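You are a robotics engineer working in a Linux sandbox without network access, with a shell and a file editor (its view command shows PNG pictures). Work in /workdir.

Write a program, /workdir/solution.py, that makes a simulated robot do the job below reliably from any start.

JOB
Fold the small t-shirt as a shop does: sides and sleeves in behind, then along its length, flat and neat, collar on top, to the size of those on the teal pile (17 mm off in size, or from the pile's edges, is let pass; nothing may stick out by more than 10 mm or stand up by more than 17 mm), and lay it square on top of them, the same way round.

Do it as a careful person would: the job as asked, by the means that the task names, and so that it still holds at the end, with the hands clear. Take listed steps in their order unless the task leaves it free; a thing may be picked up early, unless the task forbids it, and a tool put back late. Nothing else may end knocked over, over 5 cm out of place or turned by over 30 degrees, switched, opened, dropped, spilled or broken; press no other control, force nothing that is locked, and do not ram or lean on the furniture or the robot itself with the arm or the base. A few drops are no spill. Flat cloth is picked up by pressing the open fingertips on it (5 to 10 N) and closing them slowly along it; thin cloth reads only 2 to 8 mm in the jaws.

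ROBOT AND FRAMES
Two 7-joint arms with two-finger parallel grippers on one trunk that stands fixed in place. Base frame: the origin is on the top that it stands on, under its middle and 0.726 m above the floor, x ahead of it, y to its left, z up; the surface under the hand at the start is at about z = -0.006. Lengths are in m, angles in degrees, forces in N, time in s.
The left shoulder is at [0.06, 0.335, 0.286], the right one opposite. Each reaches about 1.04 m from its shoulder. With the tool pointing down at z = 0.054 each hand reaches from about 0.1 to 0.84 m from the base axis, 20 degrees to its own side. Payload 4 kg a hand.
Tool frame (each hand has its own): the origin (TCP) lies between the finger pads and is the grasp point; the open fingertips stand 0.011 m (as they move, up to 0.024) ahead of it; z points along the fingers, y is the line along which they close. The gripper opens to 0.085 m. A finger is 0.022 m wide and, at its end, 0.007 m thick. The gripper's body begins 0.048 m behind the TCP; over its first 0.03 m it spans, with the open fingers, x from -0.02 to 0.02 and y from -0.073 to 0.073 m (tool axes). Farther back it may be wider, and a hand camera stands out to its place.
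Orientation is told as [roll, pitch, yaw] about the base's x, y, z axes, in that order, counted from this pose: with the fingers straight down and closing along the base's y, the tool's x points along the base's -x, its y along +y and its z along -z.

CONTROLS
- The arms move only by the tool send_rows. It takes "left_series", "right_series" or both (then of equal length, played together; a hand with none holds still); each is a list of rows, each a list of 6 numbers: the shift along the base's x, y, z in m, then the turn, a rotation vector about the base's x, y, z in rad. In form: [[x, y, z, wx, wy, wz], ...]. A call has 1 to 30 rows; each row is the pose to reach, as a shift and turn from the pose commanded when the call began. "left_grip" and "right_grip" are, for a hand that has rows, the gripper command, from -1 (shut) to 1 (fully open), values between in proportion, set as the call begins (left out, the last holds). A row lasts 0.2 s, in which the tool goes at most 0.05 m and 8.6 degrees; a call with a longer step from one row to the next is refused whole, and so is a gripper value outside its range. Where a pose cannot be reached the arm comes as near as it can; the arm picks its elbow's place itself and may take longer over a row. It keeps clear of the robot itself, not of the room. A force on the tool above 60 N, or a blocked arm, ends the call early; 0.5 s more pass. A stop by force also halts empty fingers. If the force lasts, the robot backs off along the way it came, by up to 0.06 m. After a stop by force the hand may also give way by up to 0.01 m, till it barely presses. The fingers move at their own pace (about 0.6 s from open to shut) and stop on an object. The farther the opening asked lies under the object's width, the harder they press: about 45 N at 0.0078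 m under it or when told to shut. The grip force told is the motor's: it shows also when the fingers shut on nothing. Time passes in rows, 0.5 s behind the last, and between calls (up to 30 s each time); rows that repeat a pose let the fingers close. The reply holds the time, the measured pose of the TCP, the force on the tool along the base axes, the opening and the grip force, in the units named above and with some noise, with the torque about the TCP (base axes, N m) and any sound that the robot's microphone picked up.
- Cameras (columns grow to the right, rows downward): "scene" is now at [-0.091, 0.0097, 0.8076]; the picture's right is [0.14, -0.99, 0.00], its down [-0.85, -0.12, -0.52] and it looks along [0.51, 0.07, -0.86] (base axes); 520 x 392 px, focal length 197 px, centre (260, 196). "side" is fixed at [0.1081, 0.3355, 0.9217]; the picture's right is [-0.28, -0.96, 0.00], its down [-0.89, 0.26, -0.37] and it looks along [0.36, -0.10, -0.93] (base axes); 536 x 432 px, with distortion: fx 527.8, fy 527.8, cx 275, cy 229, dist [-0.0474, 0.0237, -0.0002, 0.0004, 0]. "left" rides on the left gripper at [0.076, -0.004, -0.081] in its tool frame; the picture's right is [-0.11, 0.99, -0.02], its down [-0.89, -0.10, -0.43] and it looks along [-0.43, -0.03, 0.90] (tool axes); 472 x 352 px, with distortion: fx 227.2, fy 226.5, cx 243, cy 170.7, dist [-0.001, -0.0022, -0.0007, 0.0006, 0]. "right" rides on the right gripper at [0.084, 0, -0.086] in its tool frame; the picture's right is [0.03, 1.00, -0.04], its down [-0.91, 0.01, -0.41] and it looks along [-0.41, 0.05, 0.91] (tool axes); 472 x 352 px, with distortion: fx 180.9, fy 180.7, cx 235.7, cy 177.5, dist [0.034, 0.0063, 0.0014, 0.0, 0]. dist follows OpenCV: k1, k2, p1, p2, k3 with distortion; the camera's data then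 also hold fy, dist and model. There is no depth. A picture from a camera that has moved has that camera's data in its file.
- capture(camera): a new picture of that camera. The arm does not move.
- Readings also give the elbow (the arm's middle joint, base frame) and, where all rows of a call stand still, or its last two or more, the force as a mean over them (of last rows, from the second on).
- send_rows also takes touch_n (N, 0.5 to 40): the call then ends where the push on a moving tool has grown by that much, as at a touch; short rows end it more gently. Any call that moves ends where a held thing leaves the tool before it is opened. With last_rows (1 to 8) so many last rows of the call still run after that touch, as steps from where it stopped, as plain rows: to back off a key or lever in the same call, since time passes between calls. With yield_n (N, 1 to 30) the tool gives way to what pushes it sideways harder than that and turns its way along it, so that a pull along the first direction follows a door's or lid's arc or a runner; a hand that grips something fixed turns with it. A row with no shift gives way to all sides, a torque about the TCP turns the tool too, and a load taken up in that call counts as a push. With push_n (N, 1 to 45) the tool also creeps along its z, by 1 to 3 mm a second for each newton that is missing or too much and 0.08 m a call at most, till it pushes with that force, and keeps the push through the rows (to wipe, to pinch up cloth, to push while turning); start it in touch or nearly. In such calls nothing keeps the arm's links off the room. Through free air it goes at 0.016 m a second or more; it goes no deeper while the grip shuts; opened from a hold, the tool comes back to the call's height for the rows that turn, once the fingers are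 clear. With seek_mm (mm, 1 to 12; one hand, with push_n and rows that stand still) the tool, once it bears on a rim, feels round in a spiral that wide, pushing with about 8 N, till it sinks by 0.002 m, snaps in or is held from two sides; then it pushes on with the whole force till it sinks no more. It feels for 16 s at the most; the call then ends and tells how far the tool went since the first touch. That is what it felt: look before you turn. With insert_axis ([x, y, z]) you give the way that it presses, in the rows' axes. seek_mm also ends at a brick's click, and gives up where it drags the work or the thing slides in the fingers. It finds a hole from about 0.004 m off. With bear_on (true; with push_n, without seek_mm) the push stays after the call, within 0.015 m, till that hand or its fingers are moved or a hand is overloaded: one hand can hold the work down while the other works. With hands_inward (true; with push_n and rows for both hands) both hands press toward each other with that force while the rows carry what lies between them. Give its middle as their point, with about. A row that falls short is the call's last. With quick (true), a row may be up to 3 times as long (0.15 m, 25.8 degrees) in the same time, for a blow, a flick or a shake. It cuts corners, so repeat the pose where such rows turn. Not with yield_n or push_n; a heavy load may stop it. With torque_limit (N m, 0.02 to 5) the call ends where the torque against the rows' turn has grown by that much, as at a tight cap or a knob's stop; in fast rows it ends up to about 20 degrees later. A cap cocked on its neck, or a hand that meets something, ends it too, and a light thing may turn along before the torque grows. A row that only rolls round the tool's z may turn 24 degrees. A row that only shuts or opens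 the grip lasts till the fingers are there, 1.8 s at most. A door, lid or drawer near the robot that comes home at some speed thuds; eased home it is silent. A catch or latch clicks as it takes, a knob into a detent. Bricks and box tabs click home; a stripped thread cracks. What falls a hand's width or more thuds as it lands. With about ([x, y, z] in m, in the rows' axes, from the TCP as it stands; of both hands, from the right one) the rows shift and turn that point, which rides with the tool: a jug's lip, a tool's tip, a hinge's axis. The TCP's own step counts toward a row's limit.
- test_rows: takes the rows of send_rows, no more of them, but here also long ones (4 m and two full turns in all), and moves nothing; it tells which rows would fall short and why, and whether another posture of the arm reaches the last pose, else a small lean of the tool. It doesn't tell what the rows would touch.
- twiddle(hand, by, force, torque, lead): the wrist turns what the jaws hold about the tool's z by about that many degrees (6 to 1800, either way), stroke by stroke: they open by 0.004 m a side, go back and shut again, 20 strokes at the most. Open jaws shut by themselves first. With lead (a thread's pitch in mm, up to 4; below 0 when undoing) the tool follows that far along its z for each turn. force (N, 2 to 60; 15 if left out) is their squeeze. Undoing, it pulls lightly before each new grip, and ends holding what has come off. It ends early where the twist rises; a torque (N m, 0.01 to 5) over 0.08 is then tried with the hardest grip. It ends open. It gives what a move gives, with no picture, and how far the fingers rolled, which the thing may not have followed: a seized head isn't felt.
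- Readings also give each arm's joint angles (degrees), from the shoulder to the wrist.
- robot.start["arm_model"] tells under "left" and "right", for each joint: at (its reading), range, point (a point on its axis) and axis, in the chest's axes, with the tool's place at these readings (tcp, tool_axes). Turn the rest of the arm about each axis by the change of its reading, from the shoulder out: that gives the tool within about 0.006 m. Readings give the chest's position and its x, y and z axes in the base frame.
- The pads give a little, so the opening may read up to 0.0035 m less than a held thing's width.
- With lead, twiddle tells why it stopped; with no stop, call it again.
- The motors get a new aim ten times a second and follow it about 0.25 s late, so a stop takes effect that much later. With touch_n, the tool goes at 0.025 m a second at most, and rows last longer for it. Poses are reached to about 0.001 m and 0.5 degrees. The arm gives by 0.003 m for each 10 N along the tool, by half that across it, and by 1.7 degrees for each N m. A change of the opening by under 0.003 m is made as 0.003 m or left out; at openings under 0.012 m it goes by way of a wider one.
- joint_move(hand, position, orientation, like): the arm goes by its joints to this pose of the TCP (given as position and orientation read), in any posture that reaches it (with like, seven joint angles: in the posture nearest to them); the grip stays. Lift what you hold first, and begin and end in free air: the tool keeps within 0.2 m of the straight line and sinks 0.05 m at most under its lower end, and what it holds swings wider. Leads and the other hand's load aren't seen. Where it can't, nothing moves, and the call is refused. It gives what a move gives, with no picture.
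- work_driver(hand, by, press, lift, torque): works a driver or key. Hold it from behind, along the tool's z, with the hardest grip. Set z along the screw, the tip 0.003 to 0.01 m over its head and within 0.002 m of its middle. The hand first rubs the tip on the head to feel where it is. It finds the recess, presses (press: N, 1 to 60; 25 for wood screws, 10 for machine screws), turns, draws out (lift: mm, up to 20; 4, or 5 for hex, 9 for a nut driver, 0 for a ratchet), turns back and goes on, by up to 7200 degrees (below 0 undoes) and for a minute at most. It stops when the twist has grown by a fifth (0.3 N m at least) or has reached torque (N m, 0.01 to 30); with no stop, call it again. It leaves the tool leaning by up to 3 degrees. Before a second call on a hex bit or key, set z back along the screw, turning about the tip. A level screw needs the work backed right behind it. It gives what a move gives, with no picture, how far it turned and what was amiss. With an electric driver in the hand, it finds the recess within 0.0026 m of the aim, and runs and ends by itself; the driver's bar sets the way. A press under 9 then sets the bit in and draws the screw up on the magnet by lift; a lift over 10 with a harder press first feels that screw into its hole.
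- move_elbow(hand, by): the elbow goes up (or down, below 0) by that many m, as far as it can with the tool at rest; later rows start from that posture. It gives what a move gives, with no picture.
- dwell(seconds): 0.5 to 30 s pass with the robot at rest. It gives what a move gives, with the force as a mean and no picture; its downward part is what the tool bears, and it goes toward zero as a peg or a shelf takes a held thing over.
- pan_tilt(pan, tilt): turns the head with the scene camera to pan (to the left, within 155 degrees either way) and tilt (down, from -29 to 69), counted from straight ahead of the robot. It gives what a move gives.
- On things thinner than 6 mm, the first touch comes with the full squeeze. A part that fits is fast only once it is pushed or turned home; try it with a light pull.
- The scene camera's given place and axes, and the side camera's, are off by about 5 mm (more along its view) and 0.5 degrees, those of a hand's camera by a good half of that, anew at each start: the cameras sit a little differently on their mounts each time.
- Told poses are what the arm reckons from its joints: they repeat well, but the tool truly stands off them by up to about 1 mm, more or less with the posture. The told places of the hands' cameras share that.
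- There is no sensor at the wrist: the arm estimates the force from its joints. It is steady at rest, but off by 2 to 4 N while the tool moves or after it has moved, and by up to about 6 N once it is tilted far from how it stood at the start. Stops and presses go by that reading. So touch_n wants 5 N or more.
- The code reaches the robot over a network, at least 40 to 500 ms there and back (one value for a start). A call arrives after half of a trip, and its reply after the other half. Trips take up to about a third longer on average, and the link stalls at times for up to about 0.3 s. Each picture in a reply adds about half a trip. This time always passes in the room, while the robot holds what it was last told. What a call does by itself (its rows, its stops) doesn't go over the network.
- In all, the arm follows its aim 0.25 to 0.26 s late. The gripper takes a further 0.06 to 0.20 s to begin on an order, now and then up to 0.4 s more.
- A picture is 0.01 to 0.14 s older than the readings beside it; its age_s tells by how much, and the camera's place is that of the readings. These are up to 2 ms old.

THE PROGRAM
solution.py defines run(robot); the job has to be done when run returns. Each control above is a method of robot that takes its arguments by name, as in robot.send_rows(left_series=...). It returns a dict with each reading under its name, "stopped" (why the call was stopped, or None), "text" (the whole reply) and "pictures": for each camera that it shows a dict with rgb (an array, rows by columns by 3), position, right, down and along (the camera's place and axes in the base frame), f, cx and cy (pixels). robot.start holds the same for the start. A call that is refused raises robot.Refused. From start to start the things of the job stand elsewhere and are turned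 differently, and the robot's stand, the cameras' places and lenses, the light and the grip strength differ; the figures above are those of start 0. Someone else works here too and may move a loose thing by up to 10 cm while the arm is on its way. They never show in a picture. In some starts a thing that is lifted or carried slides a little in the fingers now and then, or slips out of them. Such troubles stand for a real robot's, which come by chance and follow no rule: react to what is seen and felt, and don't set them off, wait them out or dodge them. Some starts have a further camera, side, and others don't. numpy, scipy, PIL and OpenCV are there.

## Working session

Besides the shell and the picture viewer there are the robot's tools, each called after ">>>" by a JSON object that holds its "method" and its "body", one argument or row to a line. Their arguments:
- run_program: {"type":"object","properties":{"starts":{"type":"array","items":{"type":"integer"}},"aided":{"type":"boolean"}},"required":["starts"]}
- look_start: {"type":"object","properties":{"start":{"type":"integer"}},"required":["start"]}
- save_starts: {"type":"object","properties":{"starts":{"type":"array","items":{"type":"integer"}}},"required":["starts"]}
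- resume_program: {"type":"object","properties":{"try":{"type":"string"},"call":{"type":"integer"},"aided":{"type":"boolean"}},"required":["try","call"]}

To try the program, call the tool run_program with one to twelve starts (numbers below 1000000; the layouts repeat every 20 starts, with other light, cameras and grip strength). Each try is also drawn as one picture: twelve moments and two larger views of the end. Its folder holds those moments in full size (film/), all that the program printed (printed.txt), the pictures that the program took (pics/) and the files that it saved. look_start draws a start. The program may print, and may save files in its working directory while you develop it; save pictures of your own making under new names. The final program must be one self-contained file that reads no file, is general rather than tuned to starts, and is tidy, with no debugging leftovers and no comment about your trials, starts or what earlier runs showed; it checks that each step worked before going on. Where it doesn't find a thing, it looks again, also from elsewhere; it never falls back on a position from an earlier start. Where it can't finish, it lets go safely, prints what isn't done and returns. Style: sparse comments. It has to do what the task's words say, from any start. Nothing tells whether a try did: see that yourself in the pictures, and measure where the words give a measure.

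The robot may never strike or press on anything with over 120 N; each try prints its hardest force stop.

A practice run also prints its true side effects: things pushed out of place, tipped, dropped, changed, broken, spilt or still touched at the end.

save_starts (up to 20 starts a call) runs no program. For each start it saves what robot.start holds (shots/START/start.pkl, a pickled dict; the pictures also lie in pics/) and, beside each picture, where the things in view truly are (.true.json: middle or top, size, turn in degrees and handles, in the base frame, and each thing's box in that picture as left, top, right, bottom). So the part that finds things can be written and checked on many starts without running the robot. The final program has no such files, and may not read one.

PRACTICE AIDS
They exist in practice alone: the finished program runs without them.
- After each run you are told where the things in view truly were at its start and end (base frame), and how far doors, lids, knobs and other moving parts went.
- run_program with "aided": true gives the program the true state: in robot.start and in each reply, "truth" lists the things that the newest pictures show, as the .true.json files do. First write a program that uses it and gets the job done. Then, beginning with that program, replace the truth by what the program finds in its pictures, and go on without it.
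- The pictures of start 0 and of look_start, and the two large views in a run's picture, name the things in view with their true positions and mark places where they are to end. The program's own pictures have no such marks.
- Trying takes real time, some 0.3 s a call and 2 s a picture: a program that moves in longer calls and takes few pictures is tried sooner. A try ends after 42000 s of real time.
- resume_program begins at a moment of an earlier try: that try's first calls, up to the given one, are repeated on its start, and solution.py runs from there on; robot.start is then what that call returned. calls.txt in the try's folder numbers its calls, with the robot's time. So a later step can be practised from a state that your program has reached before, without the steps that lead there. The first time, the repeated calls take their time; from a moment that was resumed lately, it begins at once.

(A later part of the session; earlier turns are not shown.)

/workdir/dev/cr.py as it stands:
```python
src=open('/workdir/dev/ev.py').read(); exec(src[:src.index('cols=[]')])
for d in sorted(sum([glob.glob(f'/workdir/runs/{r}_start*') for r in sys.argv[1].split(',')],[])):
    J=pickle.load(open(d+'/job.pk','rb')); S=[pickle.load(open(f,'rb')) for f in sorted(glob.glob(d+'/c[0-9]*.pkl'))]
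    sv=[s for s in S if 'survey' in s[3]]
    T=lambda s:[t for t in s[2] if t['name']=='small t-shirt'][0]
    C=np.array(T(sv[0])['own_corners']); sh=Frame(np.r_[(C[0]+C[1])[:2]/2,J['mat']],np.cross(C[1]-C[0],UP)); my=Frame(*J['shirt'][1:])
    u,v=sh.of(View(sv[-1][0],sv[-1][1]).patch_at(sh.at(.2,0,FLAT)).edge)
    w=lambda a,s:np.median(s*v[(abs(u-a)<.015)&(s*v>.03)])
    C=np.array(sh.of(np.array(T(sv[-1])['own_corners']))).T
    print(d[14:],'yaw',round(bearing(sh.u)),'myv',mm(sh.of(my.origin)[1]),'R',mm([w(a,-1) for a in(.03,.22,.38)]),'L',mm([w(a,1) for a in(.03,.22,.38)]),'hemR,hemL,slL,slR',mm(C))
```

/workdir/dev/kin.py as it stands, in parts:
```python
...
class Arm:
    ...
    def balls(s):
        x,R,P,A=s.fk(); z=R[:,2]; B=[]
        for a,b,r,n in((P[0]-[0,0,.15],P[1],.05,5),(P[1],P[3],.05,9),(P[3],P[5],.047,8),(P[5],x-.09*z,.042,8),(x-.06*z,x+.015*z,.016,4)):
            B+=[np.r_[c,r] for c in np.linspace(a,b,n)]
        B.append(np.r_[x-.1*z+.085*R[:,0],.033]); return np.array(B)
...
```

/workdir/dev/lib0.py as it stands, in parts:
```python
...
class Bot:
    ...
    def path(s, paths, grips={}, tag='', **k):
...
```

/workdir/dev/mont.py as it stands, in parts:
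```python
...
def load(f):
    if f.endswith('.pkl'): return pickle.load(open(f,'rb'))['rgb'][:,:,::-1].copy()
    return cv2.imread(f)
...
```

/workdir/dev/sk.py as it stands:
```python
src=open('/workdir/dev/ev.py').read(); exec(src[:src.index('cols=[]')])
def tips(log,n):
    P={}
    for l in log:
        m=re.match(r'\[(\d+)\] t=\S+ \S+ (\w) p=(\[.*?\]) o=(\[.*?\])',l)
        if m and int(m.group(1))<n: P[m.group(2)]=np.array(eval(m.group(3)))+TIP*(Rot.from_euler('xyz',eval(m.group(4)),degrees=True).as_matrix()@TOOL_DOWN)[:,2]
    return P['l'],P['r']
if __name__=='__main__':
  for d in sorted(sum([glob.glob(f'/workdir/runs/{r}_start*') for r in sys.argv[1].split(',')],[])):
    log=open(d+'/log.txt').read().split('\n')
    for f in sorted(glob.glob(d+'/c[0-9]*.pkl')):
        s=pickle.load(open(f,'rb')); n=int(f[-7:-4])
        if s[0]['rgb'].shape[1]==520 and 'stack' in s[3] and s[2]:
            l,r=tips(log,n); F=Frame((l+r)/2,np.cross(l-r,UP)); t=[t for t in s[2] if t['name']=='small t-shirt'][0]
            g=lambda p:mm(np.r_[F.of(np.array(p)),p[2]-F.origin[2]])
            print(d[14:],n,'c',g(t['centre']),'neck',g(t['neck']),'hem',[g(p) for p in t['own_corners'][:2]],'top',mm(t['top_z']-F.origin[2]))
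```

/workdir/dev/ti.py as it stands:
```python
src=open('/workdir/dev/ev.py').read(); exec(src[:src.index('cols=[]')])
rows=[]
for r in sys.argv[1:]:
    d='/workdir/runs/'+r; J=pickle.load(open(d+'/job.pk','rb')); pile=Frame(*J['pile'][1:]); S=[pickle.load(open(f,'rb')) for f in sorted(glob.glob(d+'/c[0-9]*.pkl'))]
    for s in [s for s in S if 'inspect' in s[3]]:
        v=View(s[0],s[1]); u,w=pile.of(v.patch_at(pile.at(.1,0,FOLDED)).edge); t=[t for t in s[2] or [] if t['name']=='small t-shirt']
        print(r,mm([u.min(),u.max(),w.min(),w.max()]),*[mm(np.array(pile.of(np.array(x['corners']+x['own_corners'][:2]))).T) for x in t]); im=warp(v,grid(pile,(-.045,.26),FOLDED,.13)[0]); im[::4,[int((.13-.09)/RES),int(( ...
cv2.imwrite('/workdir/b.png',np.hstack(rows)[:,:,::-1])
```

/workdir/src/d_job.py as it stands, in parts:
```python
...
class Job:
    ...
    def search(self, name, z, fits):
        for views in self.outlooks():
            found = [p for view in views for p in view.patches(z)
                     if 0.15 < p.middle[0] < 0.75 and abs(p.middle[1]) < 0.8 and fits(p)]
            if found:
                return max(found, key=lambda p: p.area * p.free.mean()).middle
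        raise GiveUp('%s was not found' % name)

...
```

>>> {"method": "run_program", "body": {
  "starts": [25,21,39,84,27,28,32],
  "aided": true
}}

```text
start 25: the program ran to its end; ended at 297 s after 112 calls; force stops 0; side effects: none; picture: runs/019_start25/film.png
truly, at the start (base frame, m): small t-shirt middle [0.424, 0.062, 0.004], its own corners (two of the hem, then the upper outer ends) [[0.203, -0.119, 0.003], [0.183, 0.214, 0.004], [0.523, 0.32, 0.004], [0.554, -0.183, 0.004]], the middle of its top edge [0.626, 0.074, 0.003], 100% lying open; easter banner middle [0.461, 0.403, 0.07], turned -87.0 degrees; banner block middle [0.46, 0.431, 0.009], turned -87.0 degrees; dark red mat middle [0.42, 0.036, -0.001], turned -94.0 degrees; plaster lamb middle [0.292, 0.433, 0.037], turned 169.0 degrees; checked napkin middle [0.615, 0.5, 0.009], its own corners [[0.526, 0.622, -0.002], [0.517, 0.407, -0.002], [0.699, 0.365, -0.002], [0.704, 0.601, -0.002]], 48% lying open; folded t-shirt middle [0.391, -0.433, 0.027]; folded t-shirt middle [0.397, -0.427, 0.007]
truly, at the end (base frame, m): small t-shirt middle [0.383, -0.445, 0.041], its own corners (two of the hem, then the upper outer ends) [[0.322, -0.327, 0.035], [0.431, -0.344, 0.041], [0.349, -0.422, 0.036], [0.437, -0.414, 0.044]], the middle of its top edge [0.396, -0.333, 0.039], 28% lying open; folded t-shirt middle [0.39, -0.435, 0.023]; folded t-shirt middle [0.397, -0.428, 0.006]; easter banner middle [0.461, 0.403, 0.07], turned -87.0 degrees; dark red mat middle [0.42, 0.036, -0.001], turned -94.0 degrees; banner block middle [0.46, 0.431, 0.009], turned -87.0 degrees; plaster lamb middle [0.292, 0.433, 0.037], turned 169.0 degrees; checked napkin middle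 [0.615, 0.5, 0.009], its own corners [[0.526, 0.622, -0.002], [0.517, 0.407, -0.002], [0.699, 0.365, -0.002], [0.704, 0.601, -0.002]], 48% lying open

start 21: the program ran to its end; ended at 187 s after 88 calls; force stops 0; side effects: gift tee is still touched; picture: runs/019_start21/film.png
truly, at the start (base frame, m): small t-shirt middle [0.395, 0.033, 0.002], its own corners (two of the hem, then the upper outer ends) [[0.163, -0.134, 0.001], [0.163, 0.199, 0.002], [0.51, 0.285, 0.002], [0.509, -0.22, 0.002]], the middle of its top edge [0.598, 0.033, 0.001], 100% lying open; dark red mat middle [0.37, 0.028, -0.003], turned -95.0 degrees; easter banner middle [0.454, 0.382, 0.068], turned -84.0 degrees; banner block middle [0.452, 0.41, 0.007], turned -84.0 degrees; plaster lamb middle [0.278, 0.435, 0.035], turned 151.0 degrees; folded t-shirt middle [0.28, -0.418, 0.025]; folded t-shirt middle [0.286, -0.424, 0.005]
truly, at the end (base frame, m): small t-shirt middle [0.267, -0.417, 0.046], its own corners (two of the hem, then the upper outer ends) [[0.372, -0.392, 0.043], [0.377, -0.455, 0.043], [0.301, -0.36, 0.046], [0.283, -0.477, 0.051]], the middle of its top edge [0.378, -0.42, 0.042], 25% lying open; folded t-shirt middle [0.277, -0.417, 0.023]; folded t-shirt middle [0.285, -0.424, 0.004]; dark red mat middle [0.37, 0.028, -0.003], turned -95.0 degrees
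FAILED ['lay it on the pile'] Blocked('an arm cannot get there')

start 39: the program ran to its end; ended at 236 s after 105 calls; force stops 0; side effects: none; picture: runs/019_start39/film.png
truly, at the start (base frame, m): small t-shirt middle [0.457, -0.002, 0.006], its own corners (two of the hem, then the upper outer ends) [[0.231, -0.178, 0.005], [0.219, 0.155, 0.006], [0.561, 0.254, 0.006], [0.581, -0.25, 0.006]], the middle of its top edge [0.659, 0.006, 0.005], 100% lying open; easter banner middle [0.446, 0.396, 0.072], turned -82.0 degrees; dark red mat middle [0.446, 0.03, 0.001], turned -94.0 degrees; banner block middle [0.442, 0.423, 0.011], turned -82.0 degrees; plaster lamb middle [0.334, 0.422, 0.039], turned 141.0 degrees; folded t-shirt middle [0.306, -0.418, 0.029]; folded t-shirt middle [0.314, -0.422, 0.009]
truly, at the end (base frame, m): small t-shirt middle [0.3, -0.421, 0.045], its own corners (two of the hem, then the upper outer ends) [[0.367, -0.328, 0.041], [0.4, -0.434, 0.043], [0.331, -0.368, 0.049], [0.358, -0.452, 0.052]], the middle of its top edge [0.407, -0.394, 0.041], 27% lying open; folded t-shirt middle [0.305, -0.418, 0.026]; folded t-shirt middle [0.314, -0.422, 0.008]; easter banner middle [0.446, 0.396, 0.072], turned -82.0 degrees; banner block middle [0.442, 0.423, 0.011], turned -82.0 degrees; dark red mat middle [0.446, 0.03, 0.001], turned -94.0 degrees; plaster lamb middle [0.334, 0.422, 0.039], turned 141.0 degrees; checked napkin middle [0.658, 0.492, 0.011], its own corners [[0.573, 0.617, 0.0], [0.558, 0.402, 0.0], [0.738, 0.355, 0.0], [0.751, 0.59, 0.0]], 48% lying open

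start 84: the program ran to its end; ended at 244 s after 102 calls; force stops 0; side effects: none; picture: runs/019_start84/film.png
truly, at the start (base frame, m): small t-shirt middle [0.419, 0.006, -0.002], its own corners (two of the hem, then the upper outer ends) [[0.209, -0.186, -0.002], [0.169, 0.144, -0.002], [0.502, 0.271, -0.001], [0.563, -0.23, -0.001]], the middle of its top edge [0.62, 0.031, -0.002], 100% lying open; easter banner middle [0.422, 0.378, 0.065], turned -92.0 degrees; dark red mat middle [0.411, 0.017, -0.006], turned -95.0 degrees; banner block middle [0.423, 0.406, 0.004], turned -92.0 degrees; folded t-shirt middle [0.399, -0.413, 0.022]; folded t-shirt middle [0.404, -0.42, 0.002]; plaster lamb middle [0.295, 0.407, 0.032], turned -168.0 degrees
truly, at the end (base frame, m): small t-shirt middle [0.385, -0.41, 0.037], its own corners (two of the hem, then the upper outer ends) [[0.485, -0.395, 0.036], [0.467, -0.446, 0.04], [0.445, -0.387, 0.037], [0.417, -0.461, 0.04]], the middle of its top edge [0.496, -0.411, 0.034], 25% lying open; folded t-shirt middle [0.396, -0.413, 0.018]; folded t-shirt middle [0.404, -0.42, 0.001]; easter banner middle [0.422, 0.378, 0.065], turned -92.0 degrees; banner block middle [0.423, 0.406, 0.004], turned -92.0 degrees; plaster lamb middle [0.295, 0.407, 0.032], turned -168.0 degrees; dark red mat middle [0.411, 0.017, -0.006], turned -95.0 degrees; checked napkin middle [0.612, 0.486, 0.003], its own corners [[0.521, 0.607, -0.007], [0.516, 0.391, -0.007], [0.698, 0.353, -0.007], [0.7, 0.588, -0.007]], 48% lying open

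start 27: the program ran to its end; ended at 240 s after 103 calls; force stops 0; side effects: none; picture: runs/019_start27/film.png
truly, at the start (base frame, m): small t-shirt middle [0.444, 0.017, -0.002], its own corners (two of the hem, then the upper outer ends) [[0.245, -0.188, -0.003], [0.186, 0.14, -0.002], [0.512, 0.285, -0.002], [0.601, -0.211, -0.002]], the middle of its top edge [0.643, 0.053, -0.003], 100% lying open; easter banner middle [0.415, 0.363, 0.065], turned -93.0 degrees; dark red mat middle [0.46, -0.01, -0.006], turned -84.0 degrees; banner block middle [0.416, 0.391, 0.004], turned -93.0 degrees; plaster lamb middle [0.279, 0.363, 0.032], turned -177.0 degrees; checked napkin middle [0.574, 0.487, 0.003], its own corners [[0.467, 0.594, -0.008], [0.493, 0.38, -0.008], [0.678, 0.367, -0.008], [0.647, 0.601, -0.008]], 48% lying open; folded t-shirt middle [0.406, -0.476, 0.021]; folded t-shirt middle [0.414, -0.478, 0.001]
truly, at the end (base frame, m): small t-shirt middle [0.392, -0.483, 0.035], its own corners (two of the hem, then the upper outer ends) [[0.476, -0.407, 0.035], [0.501, -0.463, 0.037], [0.391, -0.422, 0.034], [0.433, -0.53, 0.039]], the middle of its top edge [0.499, -0.439, 0.037], 27% lying open; folded t-shirt middle [0.401, -0.477, 0.016]; folded t-shirt middle [0.413, -0.478, 0.0]; easter banner middle [0.415, 0.363, 0.065], turned -93.0 degrees; banner block middle [0.416, 0.391, 0.004], turned -93.0 degrees; plaster lamb middle [0.279, 0.363, 0.032], turned -177.0 degrees; dark red mat middle [0.46, -0.01, -0.006], turned -84.0 degrees; checked napkin middle [0.574, 0.487, 0.003], its own corners [[0.467, 0.594, -0.008], [0.493, 0.38, -0.008], [0.678, 0.367, -0.008], [0.647, 0.601, -0.008]], 48% lying open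; square basket middle [0.316, 0.55, 0.007], turned -76.0 degrees

start 28: the program ran to its end; ended at 255 s after 109 calls; force stops 0; side effects: none; picture: runs/019_start28/film.png
truly, at the start (base frame, m): small t-shirt middle [0.432, 0.025, 0.003], its own corners (two of the hem, then the upper outer ends) [[0.215, -0.16, 0.003], [0.187, 0.171, 0.003], [0.525, 0.286, 0.004], [0.567, -0.217, 0.004]], the middle of its top edge [0.634, 0.042, 0.003], 100% lying open; easter banner middle [0.471, 0.405, 0.07], turned -75.0 degrees; dark red mat middle [0.41, 0.043, -0.001], turned -92.0 degrees; banner block middle [0.464, 0.432, 0.009], turned -75.0 degrees; plaster lamb middle [0.313, 0.433, 0.037], turned 175.0 degrees; checked napkin middle [0.634, 0.505, 0.008], its own corners [[0.545, 0.628, -0.003], [0.537, 0.412, -0.003], [0.718, 0.371, -0.003], [0.723, 0.606, -0.003]], 48% lying open
truly, at the end (base frame, m): small t-shirt middle [0.485, -0.422, 0.039], its own corners (two of the hem, then the upper outer ends) [[0.609, -0.389, 0.039], [0.568, -0.485, 0.038], [0.54, -0.375, 0.039], [0.521, -0.481, 0.043]], the middle of its top edge [0.591, -0.462, 0.039], 27% lying open; folded t-shirt middle [0.485, -0.42, 0.021]; folded t-shirt middle [0.491, -0.428, 0.005]; easter banner middle [0.471, 0.405, 0.07], turned -75.0 degrees; dark red mat middle [0.41, 0.043, -0.001], turned -92.0 degrees; banner block middle [0.464, 0.432, 0.009], turned -75.0 degrees; plaster lamb middle [0.313, 0.433, 0.037], turned 175.0 degrees; checked napkin middle [0.634, 0.505, 0.008], its own corners [[0.545, 0.628, -0.003], [0.537, 0.412, -0.003], [0.718, 0.371, -0.003], [0.723, 0.606, -0.003]], 48% lying open

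start 32: the program ran to its end; ended at 202 s after 93 calls; force stops 0; side effects: none; picture: runs/019_start32/film.png
truly, at the start (base frame, m): small t-shirt middle [0.477, 0.001, 0.002], its own corners (two of the hem, then the upper outer ends) [[0.244, -0.165, 0.001], [0.246, 0.168, 0.002], [0.592, 0.252, 0.002], [0.59, -0.252, 0.002]], the middle of its top edge [0.679, 0.0, 0.001], 100% lying open; easter banner middle [0.528, 0.364, 0.068], turned -77.0 degrees; banner block middle [0.522, 0.391, 0.007], turned -77.0 degrees; folded t-shirt middle [0.477, -0.436, 0.025]; plaster lamb middle [0.358, 0.398, 0.035], turned -158.0 degrees; dark red mat middle [0.443, 0.005, -0.003], turned -95.0 degrees; folded t-shirt middle [0.482, -0.443, 0.005]; checked napkin middle [0.689, 0.459, 0.007], its own corners [[0.606, 0.586, -0.004], [0.588, 0.371, -0.004], [0.767, 0.321, -0.004], [0.783, 0.556, -0.004]], 48% lying open; square basket middle [0.44, 0.576, 0.01], turned -91.0 degrees
truly, at the end (base frame, m): small t-shirt middle [0.467, -0.436, 0.042], its own corners (two of the hem, then the upper outer ends) [[0.589, -0.419, 0.04], [0.561, -0.495, 0.041], [0.503, -0.382, 0.041], [0.483, -0.502, 0.046]], the middle of its top edge [0.578, -0.459, 0.042], 27% lying open; folded t-shirt middle [0.476, -0.436, 0.022]; folded t-shirt middle [0.481, -0.443, 0.004]; easter banner middle [0.528, 0.364, 0.068], turned -77.0 degrees; plaster lamb middle [0.358, 0.398, 0.035], turned -158.0 degrees; banner block middle [0.522, 0.391, 0.007], turned -77.0 degrees; dark red mat middle [0.443, 0.005, -0.003], turned -95.0 degrees; square basket middle [0.44, 0.576, 0.01], turned -91.0 degrees; checked napkin middle [0.689, 0.459, 0.007],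 its own corners [[0.606, 0.586, -0.004], [0.588, 0.371, -0.004], [0.767, 0.321, -0.004], [0.783, 0.556, -0.004]], 48% lying open
```

```bash
cd /workdir && python3 dev/ev.py 019 | cut -c1-250; python3 dev/sk.py 019 | cut -c1-130; python3 dev/cr.py 019; python3 dev/ti.py 019_start{25,39,84,27,28} | cut -c1-40
```

```text
== 21 {} T 186 pinches 5
    NOTE 78 stack/carry_over/let_go/shift/trace ["left hand out of reach, : row 3 (row 3: the arm would meet the robot's body; short by 0.013 m and 0.0 degrees)"]
    NOTE 79 stack/carry_over/let_go/shift/trace ["left hand out of reach, : row 1 (row 1: the arm would meet the robot's body; short by 0.011 m and 0.0 degrees)"]
    NOTE 80 stack/carry_over/let_go/shift/trace ['left hand out of reach, : row 1 (row 1: the arm would meet the other arm; short by 0.038 m and 0.0 degrees)']
    NOTE 81 stack/carry_over/let_go/shift/trace ['left hand out of reach, : row 1 (row 1: the arm would meet the other arm; short by 0.039 m and 0.0 degrees)']
    NOTE 82 stack/carry_over/let_go/shift/trace ['left hand out of reach, : row 1 (row 1: the arm would meet the other arm; short by 0.039 m and 0.0 degrees)']
    NOTE 83 stack/carry_over/let_go/shift/trace ['left hand out of reach, : row 1 (row 1: the arm would meet the other arm; short by 0.039 m and 0.0 degrees)']
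    NOTE 84 stack/carry_over/let_go/shift/trace ['left hand out of reach, : row 1 (row 1: the arm would meet the other arm; short by 0.039 m and 0.0 degrees)']
    NOTE 85 stack/carry_over/let_go/shift/trace ['left hand out of reach, : row 1 (row 1: the arm would meet the other arm; short by 0.039 m and 0.0 degrees)']
    NOTE 86 stack/carry_over/let_go/shift/trace ['left hand out of reach, : row 1 (row 1: the arm would meet the other arm; short by 0.039 m and 0.0 degrees)']
    NOTE 87 stack/carry_over/let_go/shift/trace ['left hand out of reach, : row 1 (row 1: the arm would meet the other arm; short by 0.039 m and 0.0 degrees)']
    NOTE 88 stack/carry_over/let_go/shift/trace ['left hand out of reach, : row 1 (row 1: the arm would meet the other arm; short by 0.039 m and 0.0 degrees)']
    <run_path>.Blocked: an arm cannot get there
== 25 {} T 296 pinches 5
   pile [179, 218, 27] bundle [183, 223] tops [28, 39] over f/c/l/r [8, 3, 10, 2] duck [85, 11] H50/98 [23, 28]
   true c [97, 6] corners [[4, 95], [2, -82], [204, 99], [198, -87]] neck [210, 2] hem [[210, 76], [202, -34]] top/mean [28, 12] pile c [[108, 0]]
== 27 {} T 240 pinches 5
   pile [180, 219, 26] bundle [182, 218] tops [27, 41] over f/c/l/r [9, 8, -4, 8] duck [82, 4] H50/98 [24, 29]
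   true c [93, -1] corners [[8, 90], [-4, -86], [211, 72], [192, -95]] neck [208, -10] hem [[202, 29], [199, -32]] top/mean [32, 14] pile c [[104, 1]]
== 28 {} T 254 pinches 5
   pile [180, 219, 25] bundle [171, 218] tops [29, 35] over f/c/l/r [2, 19, 1, 10] duck [92, -6] H50/98 [23, 29]
   true c [107, 0] corners [[12, 82], [3, -79], [212, 88], [213, -92]] neck [220, -12] hem [[218, 63], [203, -40]] top/mean [31, 13] pile c [[106, 2]]
== 32 {} T 201 pinches 5
   pile [180, 218, 29] bundle [180, 215] tops [25, 44] over f/c/l/r [5, 10, -1, 5] duck [85, 2] H50/98 [28, 33]
   true c [99, -1] corners [[7, 84], [1, -85], [204, 96], [198, -91]] neck [212, -2] hem [[215, 39], [202, -41]] top/mean [33, 14] pile c [[108, 1]]
== 39 {} T 235 pinches 5
   pile [179, 218, 30] bundle [171, 215] tops [23, 41] over f/c/l/r [4, 10, 8, 9] duck [93, -1] H50/98 [23, 34]
   true c [103, 1] corners [[9, 81], [4, -76], [207, 89], [206, -89]] neck [212, -10] hem [[197, 65], [192, -46]] top/mean [31, 12] pile c [[108, 2]]
== 84 {} T 243 pinches 5
   pile [180, 219, 28] bundle [176, 210] tops [30, 34] over f/c/l/r [9, 2, 7, 4] duck [82, 11] H50/98 [24, 33]
   true c [95, 2] corners [[0, 80], [6, -78], [190, 94], [190, -85]] neck [206, 14] hem [[193, 28], [181, -24]] top/mean [33, 12] pile c [[107, 0]]
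019_start21 73 c [-3, 1, -76] neck [12, -1, -186] hem [[-18, 27, -197], [-2, -26, -191]] top 23
019_start21 75 c [2, 1, -76] neck [19, -1, -184] hem [[-9, 27, -198], [3, -29, -193]] top 23
019_start25 74 c [0, -1, -78] neck [16, -6, -188] hem [[-9, 40, -205], [-2, -28, -187]] top 24
019_start25 76 c [-2, 1, -79] neck [12, -4, -189] hem [[-10, 61, -204], [-2, -30, -189]] top 23
019_start27 73 c [-4, -2, -71] neck [9, -10, -182] hem [[-15, 24, -193], [-1, -33, -178]] top 28
019_start27 75 c [1, -2, -71] neck [20, -9, -180] hem [[-5, 19, -194], [9, -37, -179]] top 26
019_start28 72 c [-1, -1, -85] neck [25, -6, -197] hem [[-4, 46, -200], [-6, -31, -191]] top 23
019_start28 74 c [5, 0, -85] neck [33, -6, -194] hem [[7, 51, -206], [-1, -34, -192]] top 21
019_start32 73 c [2, -1, -77] neck [20, -3, -191] hem [[1, 36, -197], [7, -30, -186]] top 25
019_start32 75 c [4, -2, -78] neck [23, -3, -188] hem [[5, 30, -200], [9, -34, -186]] top 23
019_start39 74 c [0, -1, -83] neck [16, -4, -195] hem [[-4, 41, -199], [-7, -38, -195]] top 23
019_start39 76 c [0, -1, -84] neck [19, -6, -196] hem [[-6, 51, -203], [-8, -37, -195]] top 22
019_start84 75 c [-3, 0, -76] neck [3, 8, -187] hem [[-16, 15, -185], [-10, -27, -192]] top 25
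019_start84 77 c [1, -1, -77] neck [17, 7, -186] hem [[-8, 16, -188], [-3, -30, -194]] top 23
019_start21 yaw 0 myv -4 R [90, 86, 86] L [80, 87, 86] hemR,hemL,slL,slR [[2, -19], [4, 8], [344, -54], [331, 50]]
019_start25 yaw 3 myv -1 R [84, 85, 87] L [91, 95, 93] hemR,hemL,slL,slR [[3, -13], [5, 22], [340, -36], [337, 49]]
019_start27 yaw 10 myv -1 R [87, 85, 85] L [83, 90, 91] hemR,hemL,slL,slR [[1, -19], [7, 6], [344, -50], [330, 56]]
019_start28 yaw 5 myv -3 R [87, 85, 82] L [76, 83, 83] hemR,hemL,slL,slR [[-1, -15], [5, -1], [342, -61], [327, 46]]
019_start32 yaw 0 myv -2 R [85, 84, 85] L [83, 89, 89] hemR,hemL,slL,slR [[2, -13], [3, 14], [344, -55], [335, 69]]
019_start39 yaw 2 myv -3 R [90, 87, 86] L [78, 83, 86] hemR,hemL,slL,slR [[8, -29], [4, 1], [344, -55], [335, 45]]
019_start84 yaw 7 myv -1 R [81, 84, 89] L [80, 84, 97] hemR,hemL,slL,slR [[5, -13], [3, 5], [351, -38], [342, 52]]
019_start25 [-4, 221, -93, 110] [[202, 1
019_start25 [-4, 223, -93, 104] [[203, 1
019_start25 [-4, 224, -92, 104] [[204, 1
019_start25 [-5, 224, -92, 103] [[204, 9
019_start39 [-1, 229, -98, 107] [[215, 8
019_start39 [-3, 228, -96, 104] [[208, 8
019_start39 [-3, 228, -96, 104] [[207, 8
019_start84 [-8, 216, -95, 103] [[4, 75]
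019_start84 [-10, 218, -94, 105] [[183, 
019_start84 [-11, 218, -93, 102] [[0, 80
019_start27 [-8, 228, -101, 93] [[214, 6
019_start27 [-9, 226, -96, 92] [[212, 71
019_start27 [-10, 224, -94, 92] [[211, 7
019_start28 [-3, 240, -103, 98] [[18, 82
019_start28 [-3, 236, -100, 97] [[13, 83
019_start28 [-4, 235, -99, 97] [[12, 82]
019_start28 [-4, 234, -98, 97] [[12, 82]
```

View /workdir/a.png

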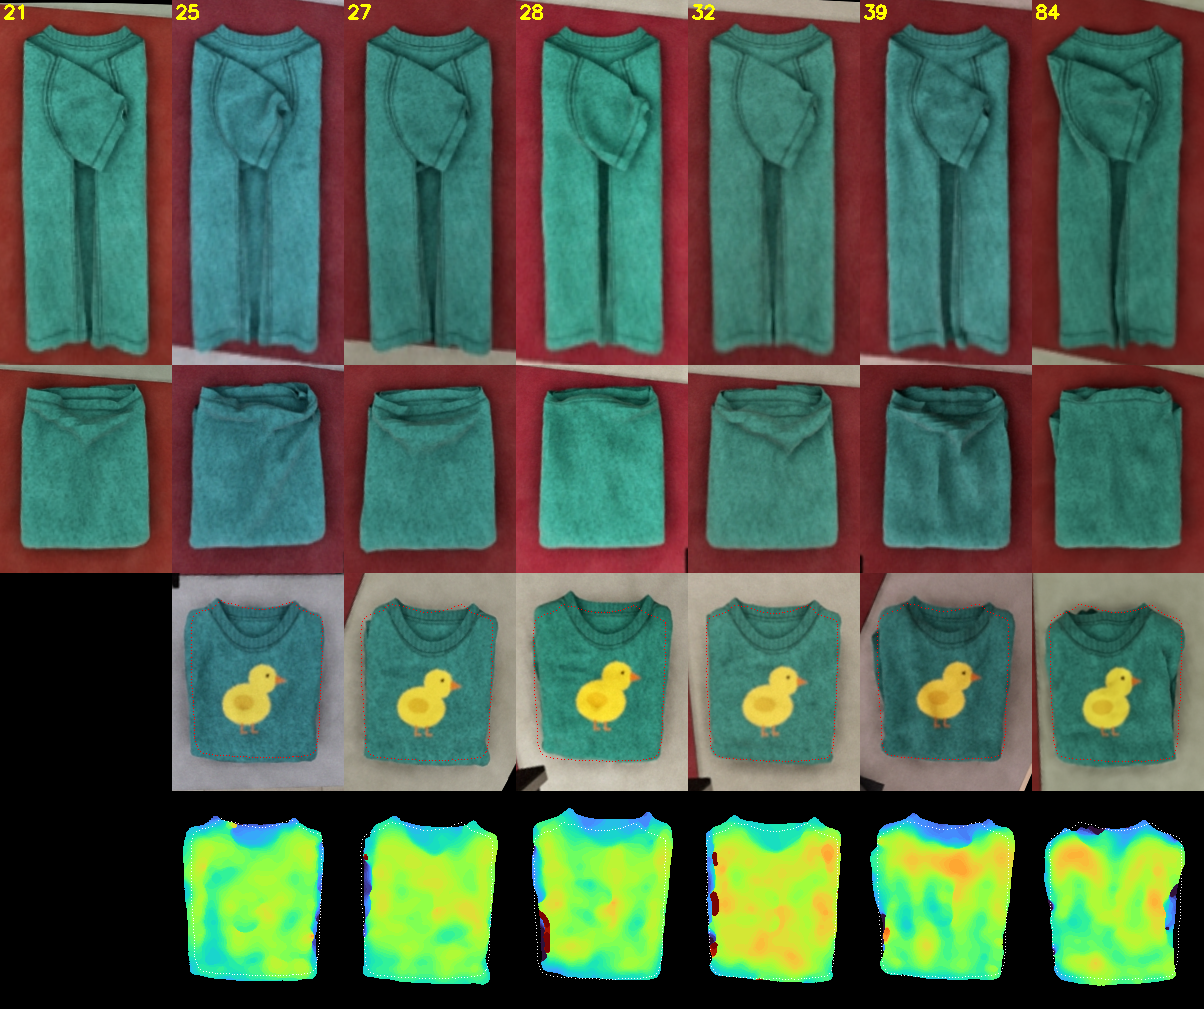

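```bash
cd /workdir && grep -E '^\[(7[4-9]|8[01])\]' runs/019_start21/log.txt | grep -v SNAP | sed -e 's/stack.carry_over.//' -e 's/ F=.* q=/ q=/' | cut -c1-150; cat > dev/col.py <<'E'
import sys,re,glob,pickle,numpy as np; sys.path.insert(0,'/workdir/dev'); import kin
names=['base']*5+['upper']*9+['fore']*8+['hand']*8+['fing']*4+['cam']
for d in sys.argv[2:]:
    st=pickle.load(open(d+'/start.pk','rb')); A={h[0]:kin.Arm(st['arm_model'][h],st[h+'_joint angles']) for h in('left','right')}; G={}
    for l in open(d+'/log.txt'):
        m=re.match(r'\[(\d+)\] t=\S+ (\S+) (\w) .* q=(\[.*?\])',l)
        if m:
            A[m.group(3)].q=np.radians(eval(m.group(4))); a,b=A['l'].balls(),A['r'].balls(); D=np.linalg.norm(a[:,None,:3]-b[None,:,:3],axis=2)-a[:,None,3]-b[None,:,3]
            best={}
            for i,j in np.ndindex(D.shape): best[names[i]+'-'+names[j]]=min(best.get(names[i]+'-'+names[j],1),D[i,j])
            if re.search(sys.argv[1],m.group(2)): G[m.group(1)]=[(k,round(v*1e3)) for k,v in sorted(best.items(),key=lambda x:x[1])[:4]]
    for k in list(G)[:5]: print(d[-11:],k,G[k])
E
python3 dev/col.py carry_over/let_go runs/019_start21 runs/014_start13 runs/014_start18 runs/019_start39 runs/016_start6
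```

```text
[74] t=168.0 carry/trace l p=[0.4015, -0.3526, 0.2894] o=[-32.5, 20.7, 72.8] q=[56, 44, -29, 60, 48, 51, 8] 
[74] t=168.0 carry/trace r p=[0.3897, -0.4975, 0.2908] o=[-30.7, -10.2, 91.8] q=[-16, 0, 36, 120, -38, 55, -18] 
[76] t=174.8 carry/trace l p=[0.1972, -0.3332, 0.0613] o=[-23.5, 36.6, 71.3] q=[101, 52, 32, 103, 43, -19, -36] 
[76] t=174.8 carry/trace r p=[0.1856, -0.4884, 0.0656] o=[-21.1, -23.0, 94.5] q=[-63, 35, 30, 138, -48, 50, 47] 
[77] t=176.1 let_go/grip l p=[0.1981, -0.3326, 0.0603] o=[-23.5, 36.5, 71.4] q=[101, 52, 32, 103, 43, -19, -36] 
[77] t=176.1 let_go/grip r p=[0.1858, -0.4883, 0.0655] o=[-21.0, -23.0, 94.4] q=[-63, 35, 30, 138, -48, 50, 47] 
[78] t=177.4 let_go/shift/trace l p=[0.1857, -0.3319, 0.0623] o=[-23.5, 36.6, 71.4] q=[103, 52, 32, 104, 42, -18, -35] 
[78] t=177.4 let_go/shift/trace r p=[0.1636, -0.4864, 0.074] o=[-20.5, -23.0, 94.2] q=[-65, 33, 33, 139, -44, 51, 48] 
[79] t=178.3 let_go/shift/trace l p=[0.186, -0.3318, 0.0621] o=[-23.5, 36.6, 71.4] q=[103, 52, 32, 104, 42, -18, -35] 
[79] t=178.3 let_go/shift/trace r p=[0.1637, -0.4864, 0.0737] o=[-21.0, -23.0, 94.5] q=[-66, 34, 33, 139, -44, 51, 48] 
[80] t=179.2 let_go/shift/trace l p=[0.1861, -0.3317, 0.0633] o=[-23.5, 36.6, 71.4] q=[103, 52, 32, 104, 42, -18, -35] 
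[80] t=179.2 let_go/shift/trace r p=[0.1635, -0.4864, 0.105] o=[-20.9, -22.8, 94.4] q=[-63, 27, 36, 138, -38, 56, 41] 
[81] t=180.1 let_go/shift/trace l p=[0.1861, -0.3316, 0.0632] o=[-23.5, 36.6, 71.4] q=[103, 52, 32, 104, 42, -18, -35] 
[81] t=180.1 let_go/shift/trace r p=[0.164, -0.4862, 0.1258] o=[-21.0, -22.9, 94.4] q=[-61, 23, 37, 136, -35, 59, 36] 
019_start21 77 [('cam-base', 23), ('hand-base', 45), ('cam-upper', 59), ('fing-base', 71)]
019_start21 78 [('cam-base', 7), ('hand-base', 34), ('cam-upper', 52), ('fing-base', 55)]
019_start21 79 [('cam-base', 7), ('hand-base', 34), ('cam-upper', 52), ('fing-base', 55)]
019_start21 80 [('cam-base', 7), ('hand-base', 34), ('cam-upper', 52), ('fing-base', 55)]
019_start21 81 [('cam-base', 7), ('hand-base', 34), ('cam-upper', 52), ('fing-base', 55)]
019_start39 78 [('cam-hand', 35), ('cam-fing', 64), ('hand-base', 86), ('fing-fing', 91)]
019_start39 79 [('cam-hand', 38), ('cam-fing', 67), ('hand-base', 67), ('hand-upper', 72)]
/016_start6 83 [('cam-hand', 73), ('cam-fing', 98), ('fing-fing', 105), ('hand-base', 106)]
/016_start6 84 [('cam-hand', 75), ('hand-upper', 93), ('hand-base', 95), ('cam-fing', 98)]
```

```bash
cd /workdir && python3 - <<'E'
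import cv2
f=cv2.imread('/workdir/runs/019_start21/film.png'); cv2.imwrite('/workdir/b.png',f[600:,50:1240])
E
```

```text
(no output)
```

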